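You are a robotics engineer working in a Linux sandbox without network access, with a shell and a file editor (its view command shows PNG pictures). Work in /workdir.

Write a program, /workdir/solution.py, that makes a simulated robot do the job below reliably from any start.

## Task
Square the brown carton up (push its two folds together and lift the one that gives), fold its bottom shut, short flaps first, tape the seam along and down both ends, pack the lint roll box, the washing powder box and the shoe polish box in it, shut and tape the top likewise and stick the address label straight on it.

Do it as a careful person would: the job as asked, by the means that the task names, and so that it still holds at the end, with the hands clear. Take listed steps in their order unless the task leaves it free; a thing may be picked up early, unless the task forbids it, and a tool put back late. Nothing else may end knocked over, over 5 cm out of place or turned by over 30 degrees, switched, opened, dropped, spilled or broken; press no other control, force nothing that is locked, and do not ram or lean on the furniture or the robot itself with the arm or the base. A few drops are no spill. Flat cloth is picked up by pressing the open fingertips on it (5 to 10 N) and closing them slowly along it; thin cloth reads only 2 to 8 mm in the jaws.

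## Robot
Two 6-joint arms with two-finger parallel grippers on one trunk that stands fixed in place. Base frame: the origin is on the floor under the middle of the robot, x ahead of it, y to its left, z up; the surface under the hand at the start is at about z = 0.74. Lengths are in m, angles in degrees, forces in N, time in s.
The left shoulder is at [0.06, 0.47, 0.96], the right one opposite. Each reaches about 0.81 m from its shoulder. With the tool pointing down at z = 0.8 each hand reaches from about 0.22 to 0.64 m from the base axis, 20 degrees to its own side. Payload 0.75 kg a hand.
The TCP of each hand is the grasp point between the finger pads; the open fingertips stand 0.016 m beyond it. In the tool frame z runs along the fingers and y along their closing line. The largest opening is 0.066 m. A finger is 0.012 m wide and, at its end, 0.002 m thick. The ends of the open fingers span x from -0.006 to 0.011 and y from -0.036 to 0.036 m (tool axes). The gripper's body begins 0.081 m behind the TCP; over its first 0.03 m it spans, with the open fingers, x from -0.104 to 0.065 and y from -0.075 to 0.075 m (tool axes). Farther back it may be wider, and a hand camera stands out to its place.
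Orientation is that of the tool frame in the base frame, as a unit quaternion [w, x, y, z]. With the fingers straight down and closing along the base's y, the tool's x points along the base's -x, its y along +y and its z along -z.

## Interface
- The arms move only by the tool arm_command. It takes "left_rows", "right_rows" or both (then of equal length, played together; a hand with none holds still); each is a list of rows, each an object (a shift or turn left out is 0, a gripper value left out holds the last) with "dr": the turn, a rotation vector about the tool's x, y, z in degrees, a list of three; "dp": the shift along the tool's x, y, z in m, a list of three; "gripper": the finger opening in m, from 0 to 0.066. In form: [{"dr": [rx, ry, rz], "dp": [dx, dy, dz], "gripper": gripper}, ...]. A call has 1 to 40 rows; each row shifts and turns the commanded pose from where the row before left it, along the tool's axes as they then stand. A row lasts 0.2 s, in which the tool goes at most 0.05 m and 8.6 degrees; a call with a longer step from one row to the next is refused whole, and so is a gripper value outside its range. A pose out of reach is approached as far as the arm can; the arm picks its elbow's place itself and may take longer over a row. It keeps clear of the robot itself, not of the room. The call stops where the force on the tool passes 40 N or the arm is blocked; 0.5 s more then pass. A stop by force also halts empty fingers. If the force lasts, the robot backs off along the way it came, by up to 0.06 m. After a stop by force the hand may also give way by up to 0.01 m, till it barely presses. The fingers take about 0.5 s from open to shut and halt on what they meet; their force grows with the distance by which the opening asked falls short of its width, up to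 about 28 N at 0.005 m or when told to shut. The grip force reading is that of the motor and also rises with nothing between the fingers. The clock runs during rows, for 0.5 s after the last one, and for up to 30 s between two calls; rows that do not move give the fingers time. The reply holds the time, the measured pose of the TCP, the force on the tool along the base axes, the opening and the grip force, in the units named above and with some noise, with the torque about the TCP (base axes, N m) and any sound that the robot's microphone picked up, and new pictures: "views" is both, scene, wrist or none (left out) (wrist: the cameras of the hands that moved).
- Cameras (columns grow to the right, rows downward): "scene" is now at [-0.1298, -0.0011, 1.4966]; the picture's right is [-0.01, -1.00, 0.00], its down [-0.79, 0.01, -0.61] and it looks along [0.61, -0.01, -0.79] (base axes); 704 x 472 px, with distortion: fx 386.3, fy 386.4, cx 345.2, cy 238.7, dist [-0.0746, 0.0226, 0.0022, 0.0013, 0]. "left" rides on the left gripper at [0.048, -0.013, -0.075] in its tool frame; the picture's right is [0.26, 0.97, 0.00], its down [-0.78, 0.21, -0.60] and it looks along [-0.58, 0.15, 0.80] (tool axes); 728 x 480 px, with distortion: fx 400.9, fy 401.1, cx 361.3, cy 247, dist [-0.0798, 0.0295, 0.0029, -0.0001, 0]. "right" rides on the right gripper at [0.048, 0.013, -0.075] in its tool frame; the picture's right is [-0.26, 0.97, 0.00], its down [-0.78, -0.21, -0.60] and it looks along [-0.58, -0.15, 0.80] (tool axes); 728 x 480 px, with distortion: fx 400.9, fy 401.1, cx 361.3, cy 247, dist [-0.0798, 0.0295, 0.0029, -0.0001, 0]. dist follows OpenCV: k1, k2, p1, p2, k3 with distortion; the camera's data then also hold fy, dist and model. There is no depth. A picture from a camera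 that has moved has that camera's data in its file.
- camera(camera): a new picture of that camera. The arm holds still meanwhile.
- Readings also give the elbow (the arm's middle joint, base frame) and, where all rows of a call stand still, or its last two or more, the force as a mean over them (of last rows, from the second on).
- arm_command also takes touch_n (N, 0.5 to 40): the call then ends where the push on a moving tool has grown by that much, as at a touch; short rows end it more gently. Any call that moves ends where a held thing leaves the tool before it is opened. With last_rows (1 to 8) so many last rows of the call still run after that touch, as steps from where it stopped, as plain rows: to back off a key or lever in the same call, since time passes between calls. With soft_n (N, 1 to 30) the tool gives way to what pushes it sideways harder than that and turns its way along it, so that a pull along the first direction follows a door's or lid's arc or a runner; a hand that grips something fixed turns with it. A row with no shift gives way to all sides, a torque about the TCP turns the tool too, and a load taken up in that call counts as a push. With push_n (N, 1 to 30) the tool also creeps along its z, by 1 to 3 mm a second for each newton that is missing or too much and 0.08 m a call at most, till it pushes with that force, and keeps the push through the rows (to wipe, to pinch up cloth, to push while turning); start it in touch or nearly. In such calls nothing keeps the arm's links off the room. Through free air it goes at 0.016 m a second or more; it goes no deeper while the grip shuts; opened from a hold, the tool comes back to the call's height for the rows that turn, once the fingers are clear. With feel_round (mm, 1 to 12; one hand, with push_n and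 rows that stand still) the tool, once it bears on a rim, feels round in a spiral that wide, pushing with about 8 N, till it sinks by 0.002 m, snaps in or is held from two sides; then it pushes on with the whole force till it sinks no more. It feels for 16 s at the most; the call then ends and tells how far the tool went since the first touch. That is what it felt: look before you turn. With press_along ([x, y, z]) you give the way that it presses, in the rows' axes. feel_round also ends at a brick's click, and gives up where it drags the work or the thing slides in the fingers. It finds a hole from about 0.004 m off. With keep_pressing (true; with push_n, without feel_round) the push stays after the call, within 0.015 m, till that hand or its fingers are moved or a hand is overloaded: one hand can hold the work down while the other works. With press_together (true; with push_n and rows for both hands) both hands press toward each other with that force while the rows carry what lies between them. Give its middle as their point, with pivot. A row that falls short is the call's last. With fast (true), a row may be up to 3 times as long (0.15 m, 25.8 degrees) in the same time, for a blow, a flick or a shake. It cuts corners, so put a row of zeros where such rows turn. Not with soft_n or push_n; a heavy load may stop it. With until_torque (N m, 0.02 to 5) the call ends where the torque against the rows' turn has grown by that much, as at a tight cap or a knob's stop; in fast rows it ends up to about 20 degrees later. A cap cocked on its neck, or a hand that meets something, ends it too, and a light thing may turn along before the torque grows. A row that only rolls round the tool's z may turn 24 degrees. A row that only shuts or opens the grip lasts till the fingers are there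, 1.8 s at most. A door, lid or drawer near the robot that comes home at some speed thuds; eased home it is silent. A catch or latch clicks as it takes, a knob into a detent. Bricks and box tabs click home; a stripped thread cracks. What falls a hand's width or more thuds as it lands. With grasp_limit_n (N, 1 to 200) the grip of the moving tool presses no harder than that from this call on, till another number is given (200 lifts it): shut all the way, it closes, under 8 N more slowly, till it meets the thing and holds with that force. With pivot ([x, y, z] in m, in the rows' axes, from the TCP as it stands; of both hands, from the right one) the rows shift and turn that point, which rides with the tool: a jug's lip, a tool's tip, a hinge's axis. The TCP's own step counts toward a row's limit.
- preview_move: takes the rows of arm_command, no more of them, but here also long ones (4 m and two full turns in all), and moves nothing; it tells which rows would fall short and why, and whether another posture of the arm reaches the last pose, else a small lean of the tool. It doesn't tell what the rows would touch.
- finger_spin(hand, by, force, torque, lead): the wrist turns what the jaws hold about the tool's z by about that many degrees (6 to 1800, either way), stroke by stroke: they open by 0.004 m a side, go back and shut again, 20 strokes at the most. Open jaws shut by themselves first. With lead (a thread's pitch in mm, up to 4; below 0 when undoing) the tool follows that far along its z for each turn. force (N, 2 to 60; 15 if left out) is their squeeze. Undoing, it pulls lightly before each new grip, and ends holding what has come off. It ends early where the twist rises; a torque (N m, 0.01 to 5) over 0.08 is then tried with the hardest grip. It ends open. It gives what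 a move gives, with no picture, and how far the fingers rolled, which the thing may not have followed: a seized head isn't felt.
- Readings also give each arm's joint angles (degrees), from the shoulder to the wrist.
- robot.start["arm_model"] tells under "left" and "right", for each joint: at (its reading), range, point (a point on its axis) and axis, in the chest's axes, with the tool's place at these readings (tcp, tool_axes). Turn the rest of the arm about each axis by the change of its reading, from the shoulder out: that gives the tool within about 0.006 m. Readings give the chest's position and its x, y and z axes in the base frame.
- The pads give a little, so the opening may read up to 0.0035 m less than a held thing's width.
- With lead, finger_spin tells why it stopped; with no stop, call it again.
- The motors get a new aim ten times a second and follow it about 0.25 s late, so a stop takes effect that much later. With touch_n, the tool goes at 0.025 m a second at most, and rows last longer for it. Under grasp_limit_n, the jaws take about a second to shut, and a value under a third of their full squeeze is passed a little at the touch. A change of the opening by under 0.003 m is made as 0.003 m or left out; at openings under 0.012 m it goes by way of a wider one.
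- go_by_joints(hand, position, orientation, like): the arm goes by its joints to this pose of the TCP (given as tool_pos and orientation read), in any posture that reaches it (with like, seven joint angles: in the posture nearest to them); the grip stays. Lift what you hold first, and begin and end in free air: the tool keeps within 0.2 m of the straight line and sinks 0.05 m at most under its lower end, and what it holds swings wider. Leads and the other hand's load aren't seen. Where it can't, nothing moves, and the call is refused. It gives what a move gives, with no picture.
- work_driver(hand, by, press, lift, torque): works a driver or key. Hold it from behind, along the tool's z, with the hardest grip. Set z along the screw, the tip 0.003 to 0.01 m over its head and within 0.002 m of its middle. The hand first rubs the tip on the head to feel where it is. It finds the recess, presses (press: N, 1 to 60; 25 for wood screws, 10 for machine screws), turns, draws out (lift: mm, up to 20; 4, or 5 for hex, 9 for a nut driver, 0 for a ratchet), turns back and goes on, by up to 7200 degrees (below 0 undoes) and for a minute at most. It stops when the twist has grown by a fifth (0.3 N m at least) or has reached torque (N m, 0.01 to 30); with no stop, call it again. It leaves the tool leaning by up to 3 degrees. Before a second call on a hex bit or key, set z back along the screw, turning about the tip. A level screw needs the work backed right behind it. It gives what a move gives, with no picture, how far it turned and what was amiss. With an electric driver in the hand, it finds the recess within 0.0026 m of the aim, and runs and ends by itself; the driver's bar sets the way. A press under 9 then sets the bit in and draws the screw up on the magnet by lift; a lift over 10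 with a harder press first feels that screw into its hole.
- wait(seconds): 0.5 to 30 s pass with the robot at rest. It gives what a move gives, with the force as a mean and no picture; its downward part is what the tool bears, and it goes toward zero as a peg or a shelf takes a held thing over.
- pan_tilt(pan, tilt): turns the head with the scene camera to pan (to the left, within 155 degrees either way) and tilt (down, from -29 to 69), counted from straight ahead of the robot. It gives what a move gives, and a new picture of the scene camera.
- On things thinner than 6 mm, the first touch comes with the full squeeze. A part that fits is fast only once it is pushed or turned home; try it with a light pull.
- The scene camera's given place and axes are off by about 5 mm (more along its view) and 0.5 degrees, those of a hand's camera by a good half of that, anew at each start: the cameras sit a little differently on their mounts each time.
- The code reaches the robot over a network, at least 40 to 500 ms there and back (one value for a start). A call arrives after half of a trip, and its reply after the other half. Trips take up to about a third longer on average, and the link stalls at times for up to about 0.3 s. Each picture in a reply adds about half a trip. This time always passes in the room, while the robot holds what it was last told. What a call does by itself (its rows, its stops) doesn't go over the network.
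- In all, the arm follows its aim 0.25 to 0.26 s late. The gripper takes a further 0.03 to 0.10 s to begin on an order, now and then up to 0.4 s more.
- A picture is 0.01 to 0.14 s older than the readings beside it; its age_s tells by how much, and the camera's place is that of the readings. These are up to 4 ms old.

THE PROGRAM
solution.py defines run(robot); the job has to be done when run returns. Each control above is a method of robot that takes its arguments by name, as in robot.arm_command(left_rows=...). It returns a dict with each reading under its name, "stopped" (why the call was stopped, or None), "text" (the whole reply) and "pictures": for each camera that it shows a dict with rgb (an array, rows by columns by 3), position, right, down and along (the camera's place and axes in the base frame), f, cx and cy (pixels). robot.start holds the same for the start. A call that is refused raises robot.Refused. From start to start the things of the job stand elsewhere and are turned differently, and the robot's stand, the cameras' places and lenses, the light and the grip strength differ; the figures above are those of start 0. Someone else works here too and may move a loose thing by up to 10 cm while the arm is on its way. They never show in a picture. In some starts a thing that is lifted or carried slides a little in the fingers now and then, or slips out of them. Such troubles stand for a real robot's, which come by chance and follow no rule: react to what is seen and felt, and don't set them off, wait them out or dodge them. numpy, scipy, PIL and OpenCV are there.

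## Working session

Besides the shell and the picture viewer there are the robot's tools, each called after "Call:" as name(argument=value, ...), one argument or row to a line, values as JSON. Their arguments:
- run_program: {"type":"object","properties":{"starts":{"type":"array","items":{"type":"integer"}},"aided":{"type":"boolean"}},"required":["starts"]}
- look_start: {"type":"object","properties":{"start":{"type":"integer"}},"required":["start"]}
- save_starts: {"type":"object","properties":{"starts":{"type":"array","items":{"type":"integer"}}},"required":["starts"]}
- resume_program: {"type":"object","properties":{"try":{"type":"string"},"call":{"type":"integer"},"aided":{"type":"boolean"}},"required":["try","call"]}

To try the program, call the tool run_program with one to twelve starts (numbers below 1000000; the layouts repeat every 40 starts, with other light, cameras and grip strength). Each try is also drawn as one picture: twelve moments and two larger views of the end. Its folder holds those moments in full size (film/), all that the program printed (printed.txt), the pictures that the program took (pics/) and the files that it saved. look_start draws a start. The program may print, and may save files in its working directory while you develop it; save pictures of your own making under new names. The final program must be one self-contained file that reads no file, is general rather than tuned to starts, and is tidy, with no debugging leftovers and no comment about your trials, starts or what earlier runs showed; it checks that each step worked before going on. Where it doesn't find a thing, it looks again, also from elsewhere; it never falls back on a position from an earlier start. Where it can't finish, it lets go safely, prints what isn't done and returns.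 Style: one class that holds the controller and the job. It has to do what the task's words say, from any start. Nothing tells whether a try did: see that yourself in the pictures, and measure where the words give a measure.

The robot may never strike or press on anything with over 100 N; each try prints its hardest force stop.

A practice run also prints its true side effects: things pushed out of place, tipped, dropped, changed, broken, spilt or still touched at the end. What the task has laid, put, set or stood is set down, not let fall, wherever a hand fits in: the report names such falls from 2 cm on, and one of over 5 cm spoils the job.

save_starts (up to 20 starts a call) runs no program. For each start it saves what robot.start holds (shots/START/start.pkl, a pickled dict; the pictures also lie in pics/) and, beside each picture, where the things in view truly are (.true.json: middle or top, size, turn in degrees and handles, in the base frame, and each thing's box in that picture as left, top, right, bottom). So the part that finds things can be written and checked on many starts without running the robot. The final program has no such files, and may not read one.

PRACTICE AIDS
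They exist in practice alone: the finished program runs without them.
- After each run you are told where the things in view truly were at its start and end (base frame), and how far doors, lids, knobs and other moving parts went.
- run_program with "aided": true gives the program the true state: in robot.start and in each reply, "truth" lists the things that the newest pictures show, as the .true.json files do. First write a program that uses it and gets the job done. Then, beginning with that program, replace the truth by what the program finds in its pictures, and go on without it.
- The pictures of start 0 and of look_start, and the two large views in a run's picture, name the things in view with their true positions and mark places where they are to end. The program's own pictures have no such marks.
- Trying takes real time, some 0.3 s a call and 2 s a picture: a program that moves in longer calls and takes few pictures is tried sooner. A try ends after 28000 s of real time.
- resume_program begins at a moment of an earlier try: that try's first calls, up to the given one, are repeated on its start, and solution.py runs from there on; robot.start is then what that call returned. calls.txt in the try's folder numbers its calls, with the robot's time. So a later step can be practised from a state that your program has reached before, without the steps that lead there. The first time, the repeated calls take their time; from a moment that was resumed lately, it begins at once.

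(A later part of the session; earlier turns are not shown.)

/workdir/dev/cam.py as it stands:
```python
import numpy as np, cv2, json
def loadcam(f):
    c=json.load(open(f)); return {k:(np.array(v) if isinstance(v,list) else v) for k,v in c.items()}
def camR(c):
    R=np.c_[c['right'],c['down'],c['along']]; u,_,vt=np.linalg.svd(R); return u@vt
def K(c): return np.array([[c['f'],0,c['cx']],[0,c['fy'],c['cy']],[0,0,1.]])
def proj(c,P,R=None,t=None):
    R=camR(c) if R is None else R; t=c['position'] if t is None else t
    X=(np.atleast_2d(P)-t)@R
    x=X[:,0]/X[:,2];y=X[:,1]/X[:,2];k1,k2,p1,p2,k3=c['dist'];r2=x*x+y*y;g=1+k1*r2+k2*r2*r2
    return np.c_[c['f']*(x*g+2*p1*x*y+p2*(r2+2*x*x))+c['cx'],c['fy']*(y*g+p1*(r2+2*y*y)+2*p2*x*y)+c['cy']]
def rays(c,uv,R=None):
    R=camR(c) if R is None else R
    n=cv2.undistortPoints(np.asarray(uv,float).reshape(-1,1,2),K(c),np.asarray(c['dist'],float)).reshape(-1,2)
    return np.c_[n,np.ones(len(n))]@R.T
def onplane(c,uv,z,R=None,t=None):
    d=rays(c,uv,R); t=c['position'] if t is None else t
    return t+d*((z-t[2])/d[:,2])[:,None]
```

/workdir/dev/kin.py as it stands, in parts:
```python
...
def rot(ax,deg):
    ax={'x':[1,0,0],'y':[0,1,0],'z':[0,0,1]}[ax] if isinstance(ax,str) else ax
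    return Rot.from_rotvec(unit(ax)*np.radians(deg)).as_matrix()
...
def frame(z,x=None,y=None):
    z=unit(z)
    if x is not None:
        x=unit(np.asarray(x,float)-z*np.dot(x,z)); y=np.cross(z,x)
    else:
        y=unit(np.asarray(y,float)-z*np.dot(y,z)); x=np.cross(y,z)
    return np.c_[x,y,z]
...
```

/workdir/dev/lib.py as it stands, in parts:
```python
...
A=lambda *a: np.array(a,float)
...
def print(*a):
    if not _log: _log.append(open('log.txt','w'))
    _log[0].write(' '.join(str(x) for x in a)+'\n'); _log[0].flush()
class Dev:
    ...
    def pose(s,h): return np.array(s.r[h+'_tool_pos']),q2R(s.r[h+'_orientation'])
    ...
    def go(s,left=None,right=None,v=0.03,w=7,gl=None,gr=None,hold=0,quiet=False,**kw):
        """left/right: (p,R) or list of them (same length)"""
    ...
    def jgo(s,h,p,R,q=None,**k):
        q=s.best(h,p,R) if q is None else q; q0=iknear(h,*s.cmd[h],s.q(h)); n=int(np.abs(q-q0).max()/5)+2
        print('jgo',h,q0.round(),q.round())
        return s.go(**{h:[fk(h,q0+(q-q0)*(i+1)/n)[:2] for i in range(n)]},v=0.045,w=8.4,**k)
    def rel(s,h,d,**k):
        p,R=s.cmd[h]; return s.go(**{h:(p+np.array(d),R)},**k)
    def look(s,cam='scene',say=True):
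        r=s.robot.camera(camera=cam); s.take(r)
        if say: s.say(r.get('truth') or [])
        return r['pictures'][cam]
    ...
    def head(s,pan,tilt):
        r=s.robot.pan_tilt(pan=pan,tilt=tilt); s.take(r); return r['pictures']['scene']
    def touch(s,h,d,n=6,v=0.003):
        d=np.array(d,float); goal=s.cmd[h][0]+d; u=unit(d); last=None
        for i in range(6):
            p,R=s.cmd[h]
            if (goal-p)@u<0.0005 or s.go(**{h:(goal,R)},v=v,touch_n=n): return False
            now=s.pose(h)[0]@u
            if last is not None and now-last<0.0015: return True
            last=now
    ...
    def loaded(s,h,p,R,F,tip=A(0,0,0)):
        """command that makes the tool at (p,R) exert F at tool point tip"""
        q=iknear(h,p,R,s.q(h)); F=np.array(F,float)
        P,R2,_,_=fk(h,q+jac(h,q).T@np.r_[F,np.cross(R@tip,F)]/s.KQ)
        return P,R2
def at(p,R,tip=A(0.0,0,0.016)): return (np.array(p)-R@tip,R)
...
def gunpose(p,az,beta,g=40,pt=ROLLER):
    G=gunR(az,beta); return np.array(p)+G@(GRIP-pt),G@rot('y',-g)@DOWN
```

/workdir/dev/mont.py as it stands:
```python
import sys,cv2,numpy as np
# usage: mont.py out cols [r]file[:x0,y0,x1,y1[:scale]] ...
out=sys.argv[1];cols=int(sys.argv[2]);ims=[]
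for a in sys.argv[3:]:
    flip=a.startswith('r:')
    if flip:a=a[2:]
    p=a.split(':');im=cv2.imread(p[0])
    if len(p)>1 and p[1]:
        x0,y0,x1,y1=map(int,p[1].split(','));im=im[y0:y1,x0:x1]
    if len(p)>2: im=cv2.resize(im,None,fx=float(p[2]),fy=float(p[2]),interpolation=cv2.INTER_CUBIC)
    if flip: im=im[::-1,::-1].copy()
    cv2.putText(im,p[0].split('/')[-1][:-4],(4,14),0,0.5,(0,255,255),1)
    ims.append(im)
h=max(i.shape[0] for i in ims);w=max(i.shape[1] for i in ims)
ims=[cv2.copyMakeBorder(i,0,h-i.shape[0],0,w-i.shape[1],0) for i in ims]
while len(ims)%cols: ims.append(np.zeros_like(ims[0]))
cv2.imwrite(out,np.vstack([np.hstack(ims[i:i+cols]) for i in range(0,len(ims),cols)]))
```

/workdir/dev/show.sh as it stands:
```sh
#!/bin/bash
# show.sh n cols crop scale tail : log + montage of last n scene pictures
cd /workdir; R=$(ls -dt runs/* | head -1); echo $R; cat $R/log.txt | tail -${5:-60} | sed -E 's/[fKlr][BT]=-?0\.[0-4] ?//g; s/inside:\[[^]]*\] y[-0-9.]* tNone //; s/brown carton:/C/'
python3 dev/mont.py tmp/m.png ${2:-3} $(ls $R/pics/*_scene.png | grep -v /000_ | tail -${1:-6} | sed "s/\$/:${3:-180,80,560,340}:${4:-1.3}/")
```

View /workdir/tmp/m.png

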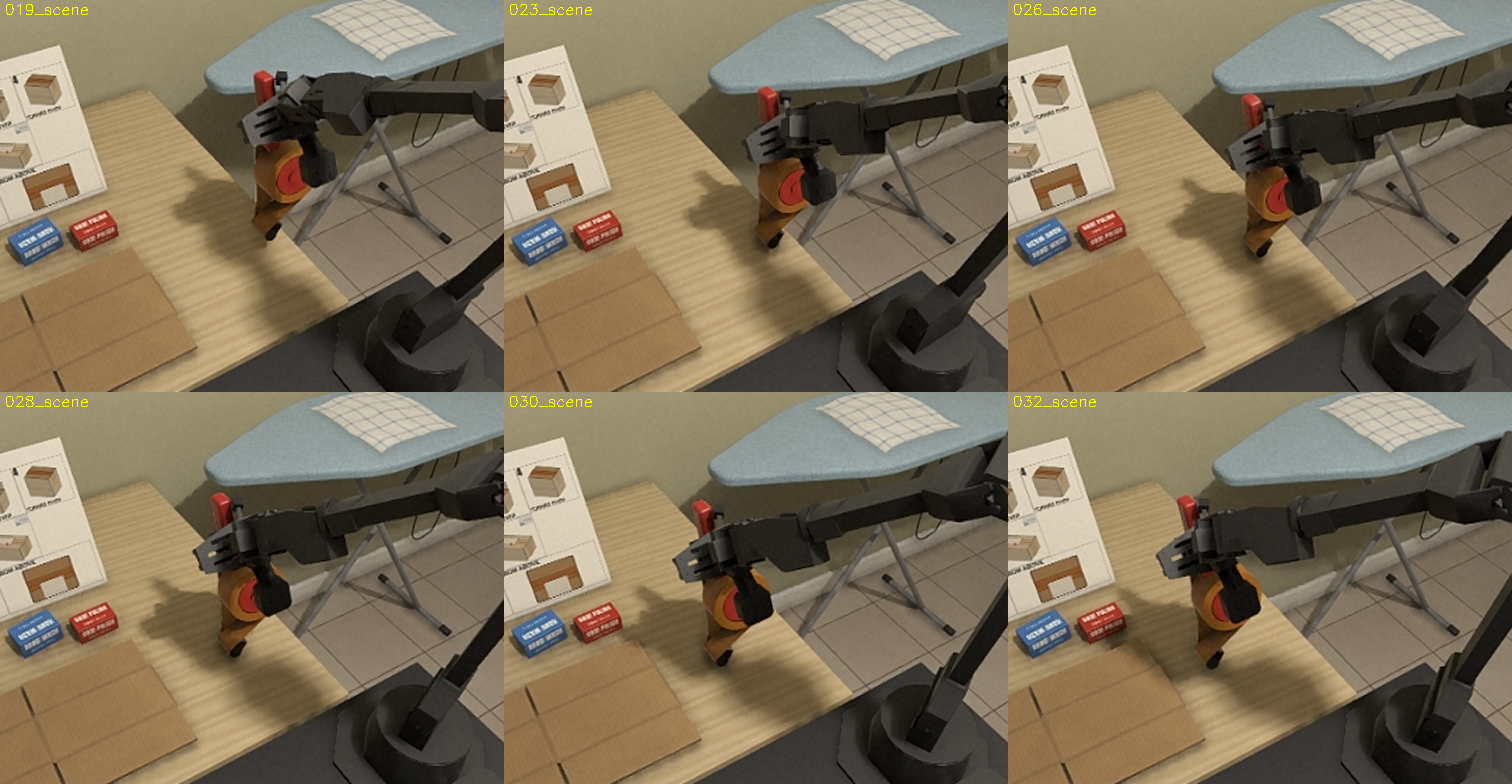

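```bash
cd /workdir; cat > solution.py <<'E'
import sys; sys.path.insert(0,'/workdir/dev')
from lib import *
def run(robot):
    d=Dev(robot,('026_start0',14))
    def G():
        d.look(say=False); g=d.truth['red tape gun']; v=np.array(g['centre'])-g['handles'][0]; print('   gun',g['tilt'],v,g['foot_top_z'],[k for k in d.truth if 'tape' in k and 'gun' not in k])
    d.go(left=at([0.39,0.08,0.765],frame(A(0,-.3,-1),x=-X)),gl=0); d.touch('left',[0,0,-0.03]); d.rel('left',[0,0,-0.004])
    P=A(0.41,-0.22,0.80)
    d.jgo('right',*gunpose(P,30,-10,32)); d.head(-10,50); G()
    d.touch('right',[0,0,-0.07],n=6); G()
    p,R=d.pose('right'); t=rot('z',30)@Y
    for i in range(4):
        d.go(right=d.loaded('right',p+t*0.03*i,R,A(0,0,-12)),v=0.008,hold=2); G()
    d.rel('right',t*0.02+Z*0.05,v=0.008,hold=2); G()
E
```

```text
(no output)
```

Call:
resume_program(
  try="026_start0",
  call=14,
  aided=true,
)

```text
start 0: the program ran to its end; ended at 54 s after 20 calls; force stops 0; side effects: post gun is still touched; picture: runs/027_start0/film.png
truly, at the start (base frame, m): brown carton middle [0.405, 0.005, 0.742], turned -90.0 degrees; lint roll box middle [0.595, 0.079, 0.763], turned 138.0 degrees; brown carton inside top [0.36, 0.005, 0.818], turned -90.0 degrees; washing powder box middle [0.629, -0.098, 0.76], turned 10.0 degrees; shoe polish box middle [0.6, -0.205, 0.758], turned -177.0 degrees; address label middle [0.55, 0.22, 0.815], turned -90.0 degrees; brown carton back bottom flap middle [0.316, -0.145, 0.751], turned to 0.0 degrees (shut 90.0, open 0.0); brown carton back wall middle [0.405, -0.145, 0.751], turned to 178.0 degrees (shut 90.0, open 0.0); brown carton left bottom flap middle [0.32, 0.04, 0.748], turned to 0.0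 degrees (shut 90.0, open 0.0); brown carton front bottom flap middle [0.316, 0.005, 0.742], turned to 0.0 degrees (shut 90.0, open 0.0); brown carton back top flap middle [0.494, -0.145, 0.751], turned to 0.0 degrees (shut 90.0, open 0.0); brown carton left wall middle [0.405, 0.04, 0.748], turned to 2.0 degrees (shut 90.0, open 0.0); brown carton left top flap middle [0.49, 0.04, 0.748], turned to 0.0 degrees (shut 90.0, open 0.0); brown carton front top flap middle [0.494, 0.005, 0.742], turned to 0.0 degrees (shut 90.0, open 0.0); label feeder middle [0.576, 0.22, 0.777], turned -90.0 degrees; red tape gun middle [0.444, -0.403, 0.769], turned 5.0 degrees
truly, at the end (base frame, m): brown carton middle [0.406, 0.004, 0.742], turned -90.0 degrees; lint roll box middle [0.595, 0.079, 0.763], turned 138.0 degrees; brown carton inside top [0.361, 0.004, 0.818], turned -90.0 degrees; washing powder box middle [0.629, -0.098, 0.76], turned 10.0 degrees; shoe polish box middle [0.6, -0.205, 0.758], turned -177.0 degrees; address label middle [0.55, 0.22, 0.815], turned -90.0 degrees; brown carton left wall middle [0.406, 0.039, 0.748], turned to 2.0 degrees (shut 90.0, open 0.0); brown carton left bottom flap middle [0.321, 0.04, 0.748], turned to 0.0 degrees (shut 90.0, open 0.0); red tape gun middle [0.377, -0.163, 0.924], turned -124.0 degrees; brown carton left top flap middle [0.491, 0.039, 0.748], turned to 0.0 degrees (shut 90.0, open 0.0); brown carton front bottom flap middle [0.317, 0.004, 0.742], turned to 0.0 degrees (shut 90.0, open 0.0); brown carton front top flap middle [0.495, 0.003, 0.742], turned to 0.0 degrees (shut 90.0, open 0.0); label feeder middle [0.576, 0.22, 0.777], turned -90.0 degrees; brown carton back wall middle [0.405, -0.146, 0.751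], turned to 178.0 degrees (shut 90.0, open 0.0); brown carton back bottom flap middle [0.316, -0.145, 0.751], turned to 0.0 degrees (shut 90.0, open 0.0); brown carton back top flap middle [0.494, -0.146, 0.751], turned to 0.0 degrees (shut 90.0, open 0.0)
truly, parts that move: brown carton back bottom flap turns from 90 (shut) to 0 (open) degrees: 0 at the start, 0 to 0 on the way, 0 at the end; brown carton back wall turns from 90 (shut) to 0 (open) degrees: 178 at the start, 178 to 178 on the way, 178 at the end; brown carton left bottom flap turns from 90 (shut) to 0 (open) degrees: 0 at the start, 0 to 0 on the way, 0 at the end; brown carton front bottom flap turns from 90 (shut) to 0 (open) degrees: 0 at the start, 0 to 0 on the way, 0 at the end; brown carton back top flap turns from 90 (shut) to 0 (open) degrees: 0 at the start, 0 to 0 on the way, 0 at the end; brown carton left wall turns from 90 (shut) to 0 (open) degrees: 2 at the start, 2 to 2 on the way, 2 at the end; brown carton left top flap turns from 90 (shut) to 0 (open) degrees: 0 at the start, 0 to 0 on the way, 0 at the end; brown carton front top flap turns from 90 (shut) to 0 (open) degrees: 0 at the start, 0 to 0 on the way, 0 at the end
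```

```bash
cd /workdir; dev/show.sh 6 3 230,130,500,330 1.9 70
```

```text
runs/027_start0
#15 l [0.3875 0.0879 0.7829] lag [ 2.5 -3.3 -2.6] [-0.5 -0.4  0.4] F [-3.8, 4.3, 1.2] w 0.0 q [45 37 91 18 42 32]
#16 l [0.3907 0.0855 0.7653] lag [-0.7 -0.9  0. ] [-0.1 -0.1 -0.2] F [-2.7, 1.4, 1.7] w 0.0 q [45 40 91 19 39 31]
     ['stopped in row 9 (left hand)']
#17 l [0.3911 0.0851 0.7652] lag [-1.1 -0.5  0. ] [-0.  -0.  -0.3] F [-1.2, 1.1, 2.3] w 0.0 q [45 40 91 19 39 31]
     ['stopped in row 4 (left hand)']
#18 l [0.3911 0.0851 0.7652] lag [-1.1 -0.5 -4. ] [-0.  -0.  -0.3] F [-1.7, 1.8, 5.0] w 0.0 q [45 40 91 19 39 31]
jgo right [   3.  -16.  133.  -35.   16. -152.] [ 43.  -8. 130. -86.  16. -96.]
#19 r [ 0.4174 -0.2169  0.997 ] lag [-4.   1.   6.3] [-1.7 -1.9  1.8] F [-2.4, -1.7, -2.7] w 0.0216 q [ 43  -7 130 -84  16 -95]
   gun 92 [ 0.015 -0.022 -0.091] [0.777, 1.097] []
#22 r [ 0.4203 -0.215   0.9676] lag [-6.9 -0.9  0. ] [-2.9 -1.7  2.2] F [0.2, 1.0, 0.3] w 0.0216 q [  42   -3  132 -110   17  -67]
     ['stopped in row 15 (right hand)']
#23 r [ 0.4218 -0.2145  0.9671] lag [-8.4 -1.4  0. ] [-3.  -1.   2.5] F [1.3, 0.9, 1.7] w 0.0216 q [  43   -2  132 -112   18  -64]
     ['stopped in row 6 (right hand)']
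   gun 93 [ 0.013 -0.021 -0.092] [0.751, 1.069] []
#25 r [ 0.4253 -0.2169  0.9645] lag [ -9.7  -0.6 -15.6] [-3.2  0.5  2.5] F [-3.1, -3.9, 11.1] w 0.0216 q [  42   -2  131 -110   17  -64]
   gun 90 [ 0.007 -0.018 -0.093] [0.752, 1.062] []
#27 r [ 0.413  -0.1938  0.9657] lag [-11.8   1.6 -16.6] [-3.3 -0.   2.5] F [-0.4, -5.2, 11.4] w 0.0216 q [  47   -1  130 -100   21  -70]
   gun 89 [ 0.005 -0.019 -0.093] [0.752, 1.062] []
#29 r [ 0.3997 -0.1673  0.9664] lag [-12.9   0.6 -17.3] [-3.2  0.3  2.2] F [-1.1, -4.1, 12.9] w 0.0216 q [ 52   1 127 -95  25 -73]
   gun 89 [ 0.006 -0.019 -0.093] [0.752, 1.063] []
#31 r [ 0.3855 -0.1408  0.9669] lag [-13.2  -0.4 -18. ] [-3.6  0.   2.3] F [1.0, -4.0, 10.4] w 0.0216 q [ 57   3 124 -90  29 -74]
   gun 89 [ 0.005 -0.019 -0.093] [0.752, 1.063] []
#33 r [ 0.37   -0.126   0.9852] lag [-7.7  2.2 13.7] [-0.2 -2.6  1.9] F [1.2, -0.2, -8.3] w 0.0216 q [ 61   2 119 -71  33 -94]
   gun 86 [ 0.002 -0.023 -0.093] [0.766, 1.083] []
```

View /workdir/tmp/m.png

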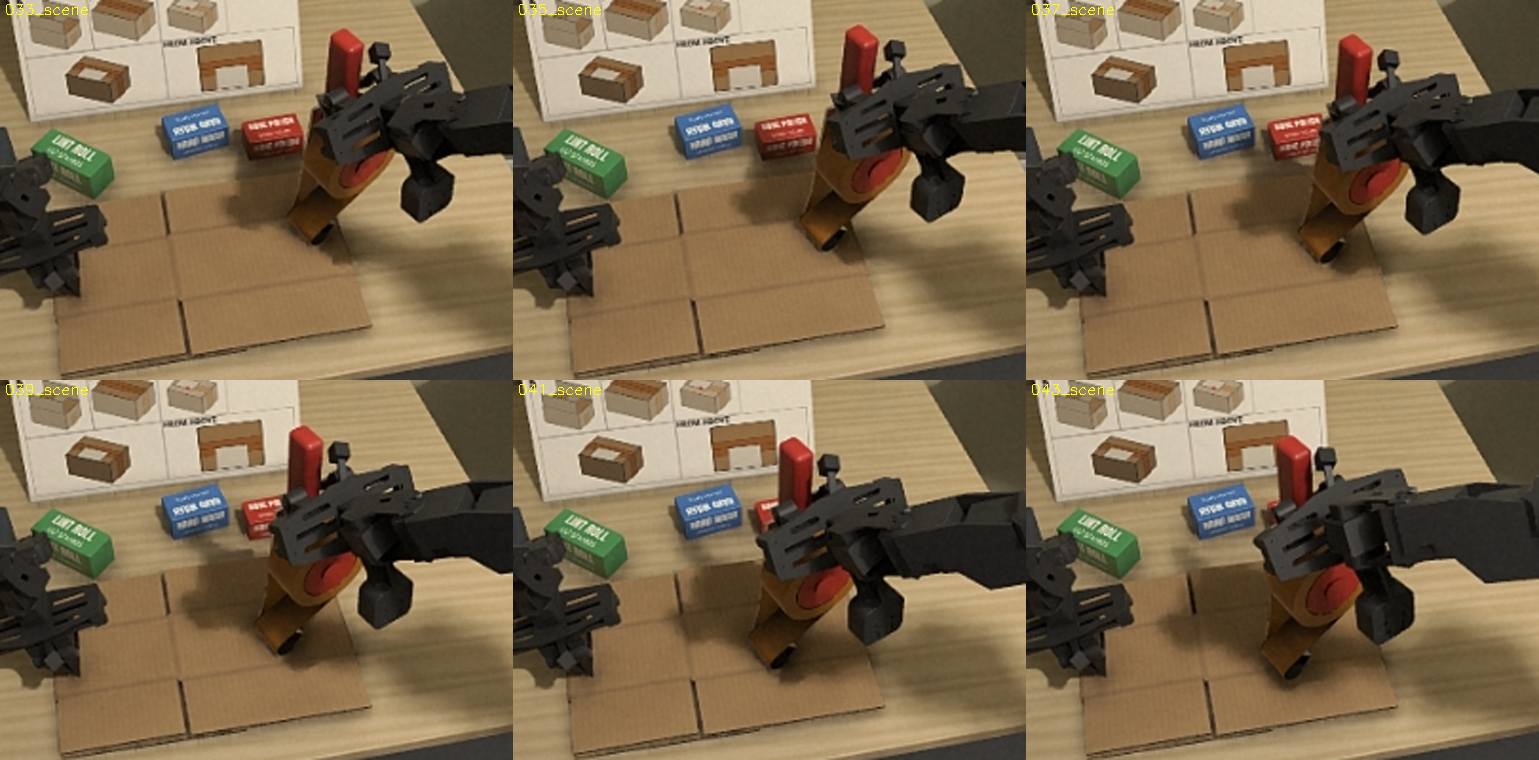

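```bash
cd /workdir; ls; ls dev runs; cat dev/lib.py; cat solution.py; cat dev/show.sh
```

```text
dev
pics
runs
shots
solution.py
start0
tmp
dev:
__pycache__
base0.py
cam.py
kin.py
lay.py
lib.py
mont.py
show.sh
topview.py

runs:
003_start0
004_start0
005_start0
006_start0
007_start0
008_start0
009_start0
010_start0
011_start0
012_start0
013_start0
014_start0
015_start0
016_start0
017_start0
018_start0
019_start0
020_start0
021_start0
022_start0
023_start0
024_start0
025_start0
026_start0
027_start0
import sys,pickle,re
sys.path.insert(0,'/workdir/dev')
import numpy as np, cv2
from kin import *
from cam import *
np.set_printoptions(precision=4, suppress=True, linewidth=200)
def q2R(q): return Rot.from_quat([q[1],q[2],q[3],q[0]]).as_matrix()
def R2q(R):
    q=Rot.from_matrix(R).as_quat(); return [float(q[3]),float(q[0]),float(q[1]),float(q[2])]
def rv(R): return np.degrees(Rot.from_matrix(R).as_rotvec())
def fromrv(v): return Rot.from_rotvec(np.radians(v)).as_matrix()
DOWN=np.diag([-1.,1,-1]); Z=np.array([0,0,1.]); X=np.array([1.,0,0]); Y=np.array([0,1.,0])
A=lambda *a: np.array(a,float)
HANDS=('left','right')
_log=[]
def print(*a):
    if not _log: _log.append(open('log.txt','w'))
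    _log[0].write(' '.join(str(x) for x in a)+'\n'); _log[0].flush()
class Dev:
    def __init__(s,robot,resume=None):
        s.robot=robot; s.r=robot.start; s.n=0; s.rec=[]; s.log={}; s.truth={}; s.v={}
        s.cmd={h:s.pose(h) for h in HANDS}
        if resume:
            log=pickle.load(open(f'/workdir/runs/{resume[0]}/state.pkl','rb'))
            s.log={k:v for k,v in log.items() if k<=resume[1]}; s.n=resume[1]; s.cmd,s.truth,s.v=pickle.loads(s.log[s.n])
        s.take(s.r,0)
    def pose(s,h): return np.array(s.r[h+'_tool_pos']),q2R(s.r[h+'_orientation'])
    def q(s,h): return np.delete(s.r[h+'_joint angles'],2)
    def take(s,r,inc=1):
        s.n+=inc
        if 'left_tool_pos' in r: s.r=r
        if r.get('pictures'):
            for t in r.get('truth') or []: s.truth[t['name'].replace('brown carton ','')]=t
        s.rec.append((s.n,dict(s.cmd),{k:v for k,v in r.items() if k not in ('pictures','text')},list(r.get('pictures') or []))); pickle.dump(s.rec,open('rec.pkl','wb'))
        s.save()
    def save(s):
        s.log[s.n]=pickle.dumps((s.cmd,s.truth,s.v)); pickle.dump(s.log,open('state.pkl','wb'))
    def show(s,hs):
        for h in hs:
            p,R=s.pose(h)
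            print(f'#{s.n} {h[0]}',p,'lag',np.round((s.cmd[h][0]-p)*1000,1),np.round(rv(s.cmd[h][1]@R.T),1),'F',s.r[h+'_force'],'w',s.r[h+'_width'],'q',s.q(h).round().astype(int))
        x=[l for l in s.r['text'].split('\n') if not re.match(r'(time|left_|right_|chest|head pan|left joints|right joints|stops so)',l)]
        if x: print('    ',[re.sub(r'; the commanded.*|: the force on the tool changed.*','',l) for l in x])
    def go(s,left=None,right=None,v=0.03,w=7,gl=None,gr=None,hold=0,quiet=False,**kw):
        """left/right: (p,R) or list of them (same length)"""
        W={h:(x if isinstance(x,list) else [x]) for h,x in (('left',left),('right',right)) if x is not None}
        G={'left':gl,'right':gr}
        for h in HANDS:
            if G[h] is not None and h not in W: W[h]=[s.cmd[h]]*max([len(x) for x in W.values()]+[1])
        P={h:[s.cmd[h]] for h in W}
        for k in range(len(next(iter(W.values())))):
            n=1
            for h in W:
                p0,R0=P[h][-1];p1,R1=W[h][k]
                n=max(n,int(np.ceil(np.linalg.norm(p1-p0)/v-1e-6)),int(np.ceil(np.linalg.norm(rv(R0.T@R1))/w-1e-6)))
            for h in W:
                p0,R0=P[h][-1];p1,R1=W[h][k];d=rv(R0.T@R1)
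                P[h]+=[(p0+(np.array(p1)-p0)*(i+1)/n,R0@fromrv(d*(i+1)/n)) for i in range(n)]
        Q={h:iknear(h,*s.cmd[h],s.q(h)) for h in W}; i=1
        while i<len(P[h]):
            Qn={g:iknear(g,*P[g][i],Q[g]) if Q[g] is not None else None for g in W}
            big=max([np.abs(Qn[g]-Q[g]).max() for g in W if Qn[g] is not None]+[0])
            if big>10 and max(np.linalg.norm(P[g][i][0]-P[g][i-1][0])+np.linalg.norm(P[g][i][1]-P[g][i-1][1])*.1 for g in W)>3e-4:
                for g in W:
                    (p0,R0),(p1,R1)=P[g][i-1],P[g][i]; P[g].insert(i,((p0+p1)/2,R0@fromrv(rv(R0.T@R1)/2)))
            else: Q=Qn; i+=1
        for h in W: P[h]+=[P[h][-1]]*hold
        N=len(P[h])-1
        for a in range(0,N,40):
            b=min(N,a+40); args={}
            for h in W:
                rows=[]
                for i in range(a,b):
                    (p0,R0),(p1,R1)=P[h][i],P[h][i+1]
                    row={'dp':(R0.T@(p1-p0)).tolist(),'dr':rv(R0.T@R1).tolist()}
                    if G[h] is not None: row['gripper']=G[h]
                    rows.append(row)
                args[h+'_rows']=rows
            k=dict(kw)
            if b<N: k.pop('views',None)
            r=s.robot.arm_command(**args,**k); s.r=r
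            m=re.search(r'stopped in row (\d+)',r['stopped'] or '')
            for h in W:
                p,R=s.pose(h)
                if m and 'row\'s line' in r['stopped']:
                    i=a+int(m.group(1)); (p0,R0),(p1,R1)=P[h][i-1],P[h][i]; d=p1-p0
                    t=(p-p0)@d/(d@d) if d@d>1e-12 else 0
                    s.cmd[h]=(p0+t*d,R0@fromrv(rv(R0.T@R1)*np.clip(t,0,1)))
                elif r['stopped'] or 'out of reach' in r['text'] or 'push_n' in kw or 'soft_n' in kw: s.cmd[h]=(p,R)
                else: s.cmd[h]=P[h][b]
            s.take(r)
            if not quiet or r['stopped']: s.show(W)
            if r['stopped']: return False
        return True
    def joints(s,h,p,R,like=None):
        k={} if like is None else {'like':[float(x) for x in np.insert(like,2,0)]}
        r=s.robot.go_by_joints(hand=h,position=[float(x) for x in p],orientation=R2q(R),**k); s.r=r; s.cmd[h]=(np.array(p),R); s.take(r); s.show([h])
    def best(s,h,p,R):
        return max(ik(h,p,R),key=lambda q:-abs(q[3])-abs(q[5])*.5-1000*(margin(q)<0))
    def jgo(s,h,p,R,q=None,**k):
        q=s.best(h,p,R) if q is None else q; q0=iknear(h,*s.cmd[h],s.q(h)); n=int(np.abs(q-q0).max()/5)+2
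        print('jgo',h,q0.round(),q.round())
        return s.go(**{h:[fk(h,q0+(q-q0)*(i+1)/n)[:2] for i in range(n)]},v=0.045,w=8.4,**k)
    def rel(s,h,d,**k):
        p,R=s.cmd[h]; return s.go(**{h:(p+np.array(d),R)},**k)
    def look(s,cam='scene',say=True):
        r=s.robot.camera(camera=cam); s.take(r)
        if say: s.say(r.get('truth') or [])
        return r['pictures'][cam]
    def say(s,T,names=None):
        o=[]
        for t in T:
            n=t['name'].replace('brown carton ','')
            if 'now' in t: o.append(''.join(w[0] if i!=1 or w=='wall' else w[0].upper() for i,w in enumerate(n.replace('back','Kback').split()[:2]))+f"={t['now']:.1f}")
            elif n in ('brown carton','inside') or n in (names or s.v.get('say',())): o.append(f"{n}:{t.get('centre',t.get('top'))} y{t['yaw']} t{t.get('tilt')}")
        print(f'#{s.n} T',' '.join(sorted(o)))
    def head(s,pan,tilt):
        r=s.robot.pan_tilt(pan=pan,tilt=tilt); s.take(r); return r['pictures']['scene']
    def touch(s,h,d,n=6,v=0.003):
        d=np.array(d,float); goal=s.cmd[h][0]+d; u=unit(d); last=None
        for i in range(6):
            p,R=s.cmd[h]
            if (goal-p)@u<0.0005 or s.go(**{h:(goal,R)},v=v,touch_n=n): return False
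            now=s.pose(h)[0]@u
            if last is not None and now-last<0.0015: return True
            last=now
    KQ=A(1.25,4.6,4.0,1.0,1.6,0.2)
    def loaded(s,h,p,R,F,tip=A(0,0,0)):
        """command that makes the tool at (p,R) exert F at tool point tip"""
        q=iknear(h,p,R,s.q(h)); F=np.array(F,float)
        P,R2,_,_=fk(h,q+jac(h,q).T@np.r_[F,np.cross(R@tip,F)]/s.KQ)
        return P,R2
def at(p,R,tip=A(0.0,0,0.016)): return (np.array(p)-R@tip,R)
def sn(a): return np.sin(np.radians(a))
def cs(a): return np.cos(np.radians(a))
ROLLER=A(0.1415,-0.0505,0); GRIP=A(-0.059,-0.017,-0.005)
def gunR(az,beta):
    u=A(cs(az),sn(az),0); Y0=np.cross(u,Z)
    return np.c_[-cs(beta)*Z-sn(beta)*Y0,-sn(beta)*Z+cs(beta)*Y0,-u]
def gunpose(p,az,beta,g=40,pt=ROLLER):
    G=gunR(az,beta); return np.array(p)+G@(GRIP-pt),G@rot('y',-g)@DOWN
import sys; sys.path.insert(0,'/workdir/dev')
from lib import *
def run(robot):
    d=Dev(robot,('026_start0',14))
    def G():
        d.look(say=False); g=d.truth['red tape gun']; v=np.array(g['centre'])-g['handles'][0]; print('   gun',g['tilt'],v,g['foot_top_z'],[k for k in d.truth if 'tape' in k and 'gun' not in k])
    d.go(left=at([0.39,0.08,0.765],frame(A(0,-.3,-1),x=-X)),gl=0); d.touch('left',[0,0,-0.03]); d.rel('left',[0,0,-0.004])
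    P=A(0.41,-0.22,0.80)
    d.jgo('right',*gunpose(P,30,-10,32)); d.head(-10,50); G()
    d.touch('right',[0,0,-0.07],n=6); G()
    p,R=d.pose('right'); t=rot('z',30)@Y
    for i in range(4):
        d.go(right=d.loaded('right',p+t*0.03*i,R,A(0,0,-12)),v=0.008,hold=2); G()
    d.rel('right',t*0.02+Z*0.05,v=0.008,hold=2); G()
#!/bin/bash
# show.sh n cols crop scale tail : log + montage of last n scene pictures
cd /workdir; R=$(ls -dt runs/* | head -1); echo $R; cat $R/log.txt | tail -${5:-60} | sed -E 's/[fKlr][BT]=-?0\.[0-4] ?//g; s/inside:\[[^]]*\] y[-0-9.]* tNone //; s/brown carton:/C/'
python3 dev/mont.py tmp/m.png ${2:-3} $(ls $R/pics/*_scene.png | grep -v /000_ | tail -${1:-6} | sed "s/\$/:${3:-180,80,560,340}:${4:-1.3}/")
```

```bash
cd /workdir; cat dev/kin.py dev/cam.py dev/mont.py; cat shots/0/pics/000_scene.true.json | head -c 6000
```

```text
import numpy as np
from scipy.spatial.transform import Rotation as Rot
def unit(v):
    v=np.asarray(v,float); return v/np.linalg.norm(v)
def rot(ax,deg):
    ax={'x':[1,0,0],'y':[0,1,0],'z':[0,0,1]}[ax] if isinstance(ax,str) else ax
    return Rot.from_rotvec(unit(ax)*np.radians(deg)).as_matrix()
SG={'left':-1,'right':1}
LIM=np.array([[-175,175],[-104,70],[2,178],[-175,175],[-105,126],[-175,175]],float)
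UP=np.hypot(0.06,0.3); OFF=np.degrees(np.arctan2(0.06,0.3)); FORE=0.3; HAND=0.1998
def fk(h,q):
    s=SG[h]; S=np.array([0.06,-s*0.47,0.96])
    R=rot('z',s*q[0])@rot('y',q[1]); E=S+R@[0.06,0,0.3]
    R=R@rot('y',q[2]); W=E+R@[0,0,FORE]
    R=R@rot('z',s*q[3])@rot('y',q[4])@rot('z',s*q[5])
    return W+R[:,2]*HAND,R,E,W
def ik(h,p,R):
    s=SG[h]; S=np.array([0.06,-s*0.47,0.96])
    W=np.asarray(p)-R[:,2]*HAND-S
    d=np.linalg.norm(W); 
    if d>UP+FORE-1e-4: return []
    yaw=np.degrees(np.arctan2(W[1],W[0])); r=np.hypot(W[0],W[1])
    a=np.degrees(np.arccos((UP**2+d*d-FORE**2)/(2*UP*d))); b=np.degrees(np.arccos((FORE**2+d*d-UP**2)/(2*FORE*d)))
    th=np.degrees(np.arctan2(r,W[2]))
    q1=th-a-OFF; q2=th+b-q1
    M=(rot('z',yaw)@rot('y',q1+q2)).T@R
    out=[]
    for k in (1,-1):
        q4=k*np.degrees(np.arccos(np.clip(M[2,2],-1,1)))
        q3=np.degrees(np.arctan2(k*M[1,2],k*M[0,2])); q5=np.degrees(np.arctan2(k*M[2,1],-k*M[2,0]))
        out.append(np.array([s*yaw,q1,q2,s*q3,q4,s*q5]))
    return out
def margin(q): return float(np.min(np.minimum(q-LIM[:,0],LIM[:,1]-q)))
def frame(z,x=None,y=None):
    z=unit(z)
    if x is not None:
        x=unit(np.asarray(x,float)-z*np.dot(x,z)); y=np.cross(z,x)
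    else:
        y=unit(np.asarray(y,float)-z*np.dot(y,z)); x=np.cross(y,z)
    return np.c_[x,y,z]
if __name__=='__main__':
    np.set_printoptions(precision=4,suppress=True)
    for h,q,p,o in [('right',[33.4,22.3,105.6,-11.5,56.8,119.9],[0.4054,-0.2827,0.834],[0.07,0.639,0.764,-0.059]),('left',[45.6,20.4,119.3,-59.9,28.0,97.6],[0.4208,0.2181,0.8263],[0.295,-0.006,0.955,0.0]),('left',[50.37,7.67,80.38,.07,92.91,50.12],[0.3123,0.1653,1.0598],[-0.005,0.002,1.0,0.006])]:
        P,R,E,W=fk(h,q); print(P-p,Rot.from_matrix(R).as_quat()[[3,0,1,2]],o,ik(h,P,R))
def jac(h,q):
    s=SG[h]; S=np.array([0.06,-s*0.47,0.96]); P,R,E,W=fk(h,q)
    R1=rot('z',s*q[0]); R3=R1@rot('y',q[1]+q[2]); R4=R3@rot('z',s*q[3])
    ax=[s*R1[:,2],R1[:,1],R1[:,1],s*R3[:,2],R4[:,1],s*R[:,2]]; pt=[S,S,E,W,W,W]
    return np.array([np.r_[np.cross(a,P-p),a] for a,p in zip(ax,pt)]).T
def iknear(h,p,R,q):
    c=ik(h,p,R)
    return min(c,key=lambda x:np.abs(x-q).sum()) if c else None
import numpy as np, cv2, json
def loadcam(f):
    c=json.load(open(f)); return {k:(np.array(v) if isinstance(v,list) else v) for k,v in c.items()}
def camR(c):
    R=np.c_[c['right'],c['down'],c['along']]; u,_,vt=np.linalg.svd(R); return u@vt
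def K(c): return np.array([[c['f'],0,c['cx']],[0,c['fy'],c['cy']],[0,0,1.]])
def proj(c,P,R=None,t=None):
    R=camR(c) if R is None else R; t=c['position'] if t is None else t
    X=(np.atleast_2d(P)-t)@R
    x=X[:,0]/X[:,2];y=X[:,1]/X[:,2];k1,k2,p1,p2,k3=c['dist'];r2=x*x+y*y;g=1+k1*r2+k2*r2*r2
    return np.c_[c['f']*(x*g+2*p1*x*y+p2*(r2+2*x*x))+c['cx'],c['fy']*(y*g+p1*(r2+2*y*y)+2*p2*x*y)+c['cy']]
def rays(c,uv,R=None):
    R=camR(c) if R is None else R
    n=cv2.undistortPoints(np.asarray(uv,float).reshape(-1,1,2),K(c),np.asarray(c['dist'],float)).reshape(-1,2)
    return np.c_[n,np.ones(len(n))]@R.T
def onplane(c,uv,z,R=None,t=None):
    d=rays(c,uv,R); t=c['position'] if t is None else t
    return t+d*((z-t[2])/d[:,2])[:,None]
import sys,cv2,numpy as np
# usage: mont.py out cols [r]file[:x0,y0,x1,y1[:scale]] ...
out=sys.argv[1];cols=int(sys.argv[2]);ims=[]
for a in sys.argv[3:]:
    flip=a.startswith('r:')
    if flip:a=a[2:]
    p=a.split(':');im=cv2.imread(p[0])
    if len(p)>1 and p[1]:
        x0,y0,x1,y1=map(int,p[1].split(','));im=im[y0:y1,x0:x1]
    if len(p)>2: im=cv2.resize(im,None,fx=float(p[2]),fy=float(p[2]),interpolation=cv2.INTER_CUBIC)
    if flip: im=im[::-1,::-1].copy()
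    cv2.putText(im,p[0].split('/')[-1][:-4],(4,14),0,0.5,(0,255,255),1)
    ims.append(im)
h=max(i.shape[0] for i in ims);w=max(i.shape[1] for i in ims)
ims=[cv2.copyMakeBorder(i,0,h-i.shape[0],0,w-i.shape[1],0) for i in ims]
while len(ims)%cols: ims.append(np.zeros_like(ims[0]))
cv2.imwrite(out,np.vstack([np.hstack(ims[i:i+cols]) for i in range(0,len(ims),cols)]))
{"time_s": 0.0, "things": [{"name": "brown carton", "centre": [0.405, 0.005, 0.742], "size": [0.22, 0.101, 0.004], "yaw": -90.0, "tilt": 0, "foot_top_z": [0.74, 0.743]}, {"name": "lint roll box", "centre": [0.595, 0.079, 0.763], "size": [0.047, 0.105, 0.047], "yaw": 138.0, "tilt": 0, "foot_top_z": [0.74, 0.787], "box": [296, 175, 337, 214]}, {"name": "brown carton inside", "top": [0.36, 0.005, 0.818], "size": [0.208, 0.138], "yaw": -90.0}, {"name": "washing powder box", "centre": [0.629, -0.098, 0.76], "size": [0.052, 0.085, 0.04], "yaw": 10.0, "tilt": 0, "foot_top_z": [0.74, 0.78], "box": [364, 171, 401, 198]}, {"name": "shoe polish box", "centre": [0.6, -0.205, 0.758], "size": [0.045, 0.08, 0.036], "yaw": -177.0, "tilt": 0, "foot_top_z": [0.74, 0.776], "box": [406, 181, 440, 203]}, {"name": "address label", "centre": [0.55, 0.22, 0.815], "size": [0.076, 0.114, 0.0], "yaw": -90.0, "tilt": 0, "foot_top_z": [0.814, 0.816], "box": [239, 177, 275, 211]}, {"name": "brown carton back bottom flap", "centre": [0.316, -0.145, 0.751], "handles": [[0.286, -0.181, 0.751]], "moves": "turns", "axis": [0.0, -1.0, 0.0], "pivot": [0.354, -0.145, 0.751], "now": 0.0, "shut_open": [90.0, 0.0], "box": [364, 270, 464, 301]}, {"name": "brown carton back wall", "centre": [0.405, -0.145, 0.751], "moves": "turns", "axis": [-1.0, 0.0, 0.0], "pivot": [0.405, -0.255, 0.749], "now": 178.0, "shut_open": [90.0, 0.0], "box": [361, 234, 459,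 273]}, {"name": "brown carton left bottom flap", "centre": [0.32, 0.04, 0.748], "handles": [[0.29, 0.016, 0.749]], "moves": "turns", "axis": [0.0, -1.0, 0.03], "pivot": [0.358, 0.04, 0.748], "now": 0.0, "shut_open": [90.0, 0.0], "box": [298, 270, 363, 302]}, {"name": "brown carton front bottom flap", "centre": [0.316, 0.005, 0.742], "handles": [[0.286, 0.041, 0.742]], "moves": "turns", "axis": [0.0, 1.0, 0.0], "pivot": [0.354, 0.005, 0.742], "now": 0.0, "shut_open": [90.0, 0.0], "box": [298, 273, 395, 305]}, {"name": "brown carton back top flap", "centre": [0.494, -0.145, 0.751], "handles": [[0.524, -0.145, 0.751]], "moves": "turns", "axis": [0.0, 1.0, 0.0], "pivot": [0.456, -0.145, 0.751], "now": 0.0, "shut_open": [90.0, 0.0], "box": [362, 212, 450, 237]}, {"name": "brown carton left wall", "centre": [0.405, 0.04, 0.748], "moves": "turns", "axis": [-1.0, 0.0, 0.0], "pivot": [0.405, -0.035, 0.749], "now": 2.0, "shut_open": [90.0, 0.0], "box": [298, 238, 363, 273]}, {"name": "brown carton left top flap", "centre": [0.49, 0.04, 0.748], "handles": [[0.52, 0.04, 0.748]], "moves": "turns", "axis": [0.0, 1.0, -0.03], "pivot": [0.452, 0.04, 0.748], "now": 0.0, "shut_open": [90.0, 0.0], "box": [302, 214, 360, 240]}, {"name": "brown carton front top flap", "centre": [0.494, 0.005, 0.742], "handles": [[0.524, 0.005, 0.742]], "moves": "turns", "axis": [0.0, -1.0, 0.0], "pivot": [0.456, 0.005, 0.742], "now": 0.0, "shut_open": [90.0, 0.0], "box": [359, 216, 363, 238]}, {"name": "label feeder", "centre": [0.576, 0.22, 0.777], "size": [0.12, 0.118, 0.075], "yaw": -90.0, "tilt": 0, "foot_top_z": [0.74, 0.815], "box": [233, 171, 288, 221]}, {"name": "red tape gun", "centre": [0.444, -0.403, 0.769], "size": [0.307, 0.125, 0.058], "yaw": 5.0, "tilt": 0, "foot_top_z": [0.74, 0.798], "handles":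 [[0.352, -0.428, 0.769]], "box": [479, 180, 552, 290]}]}
```

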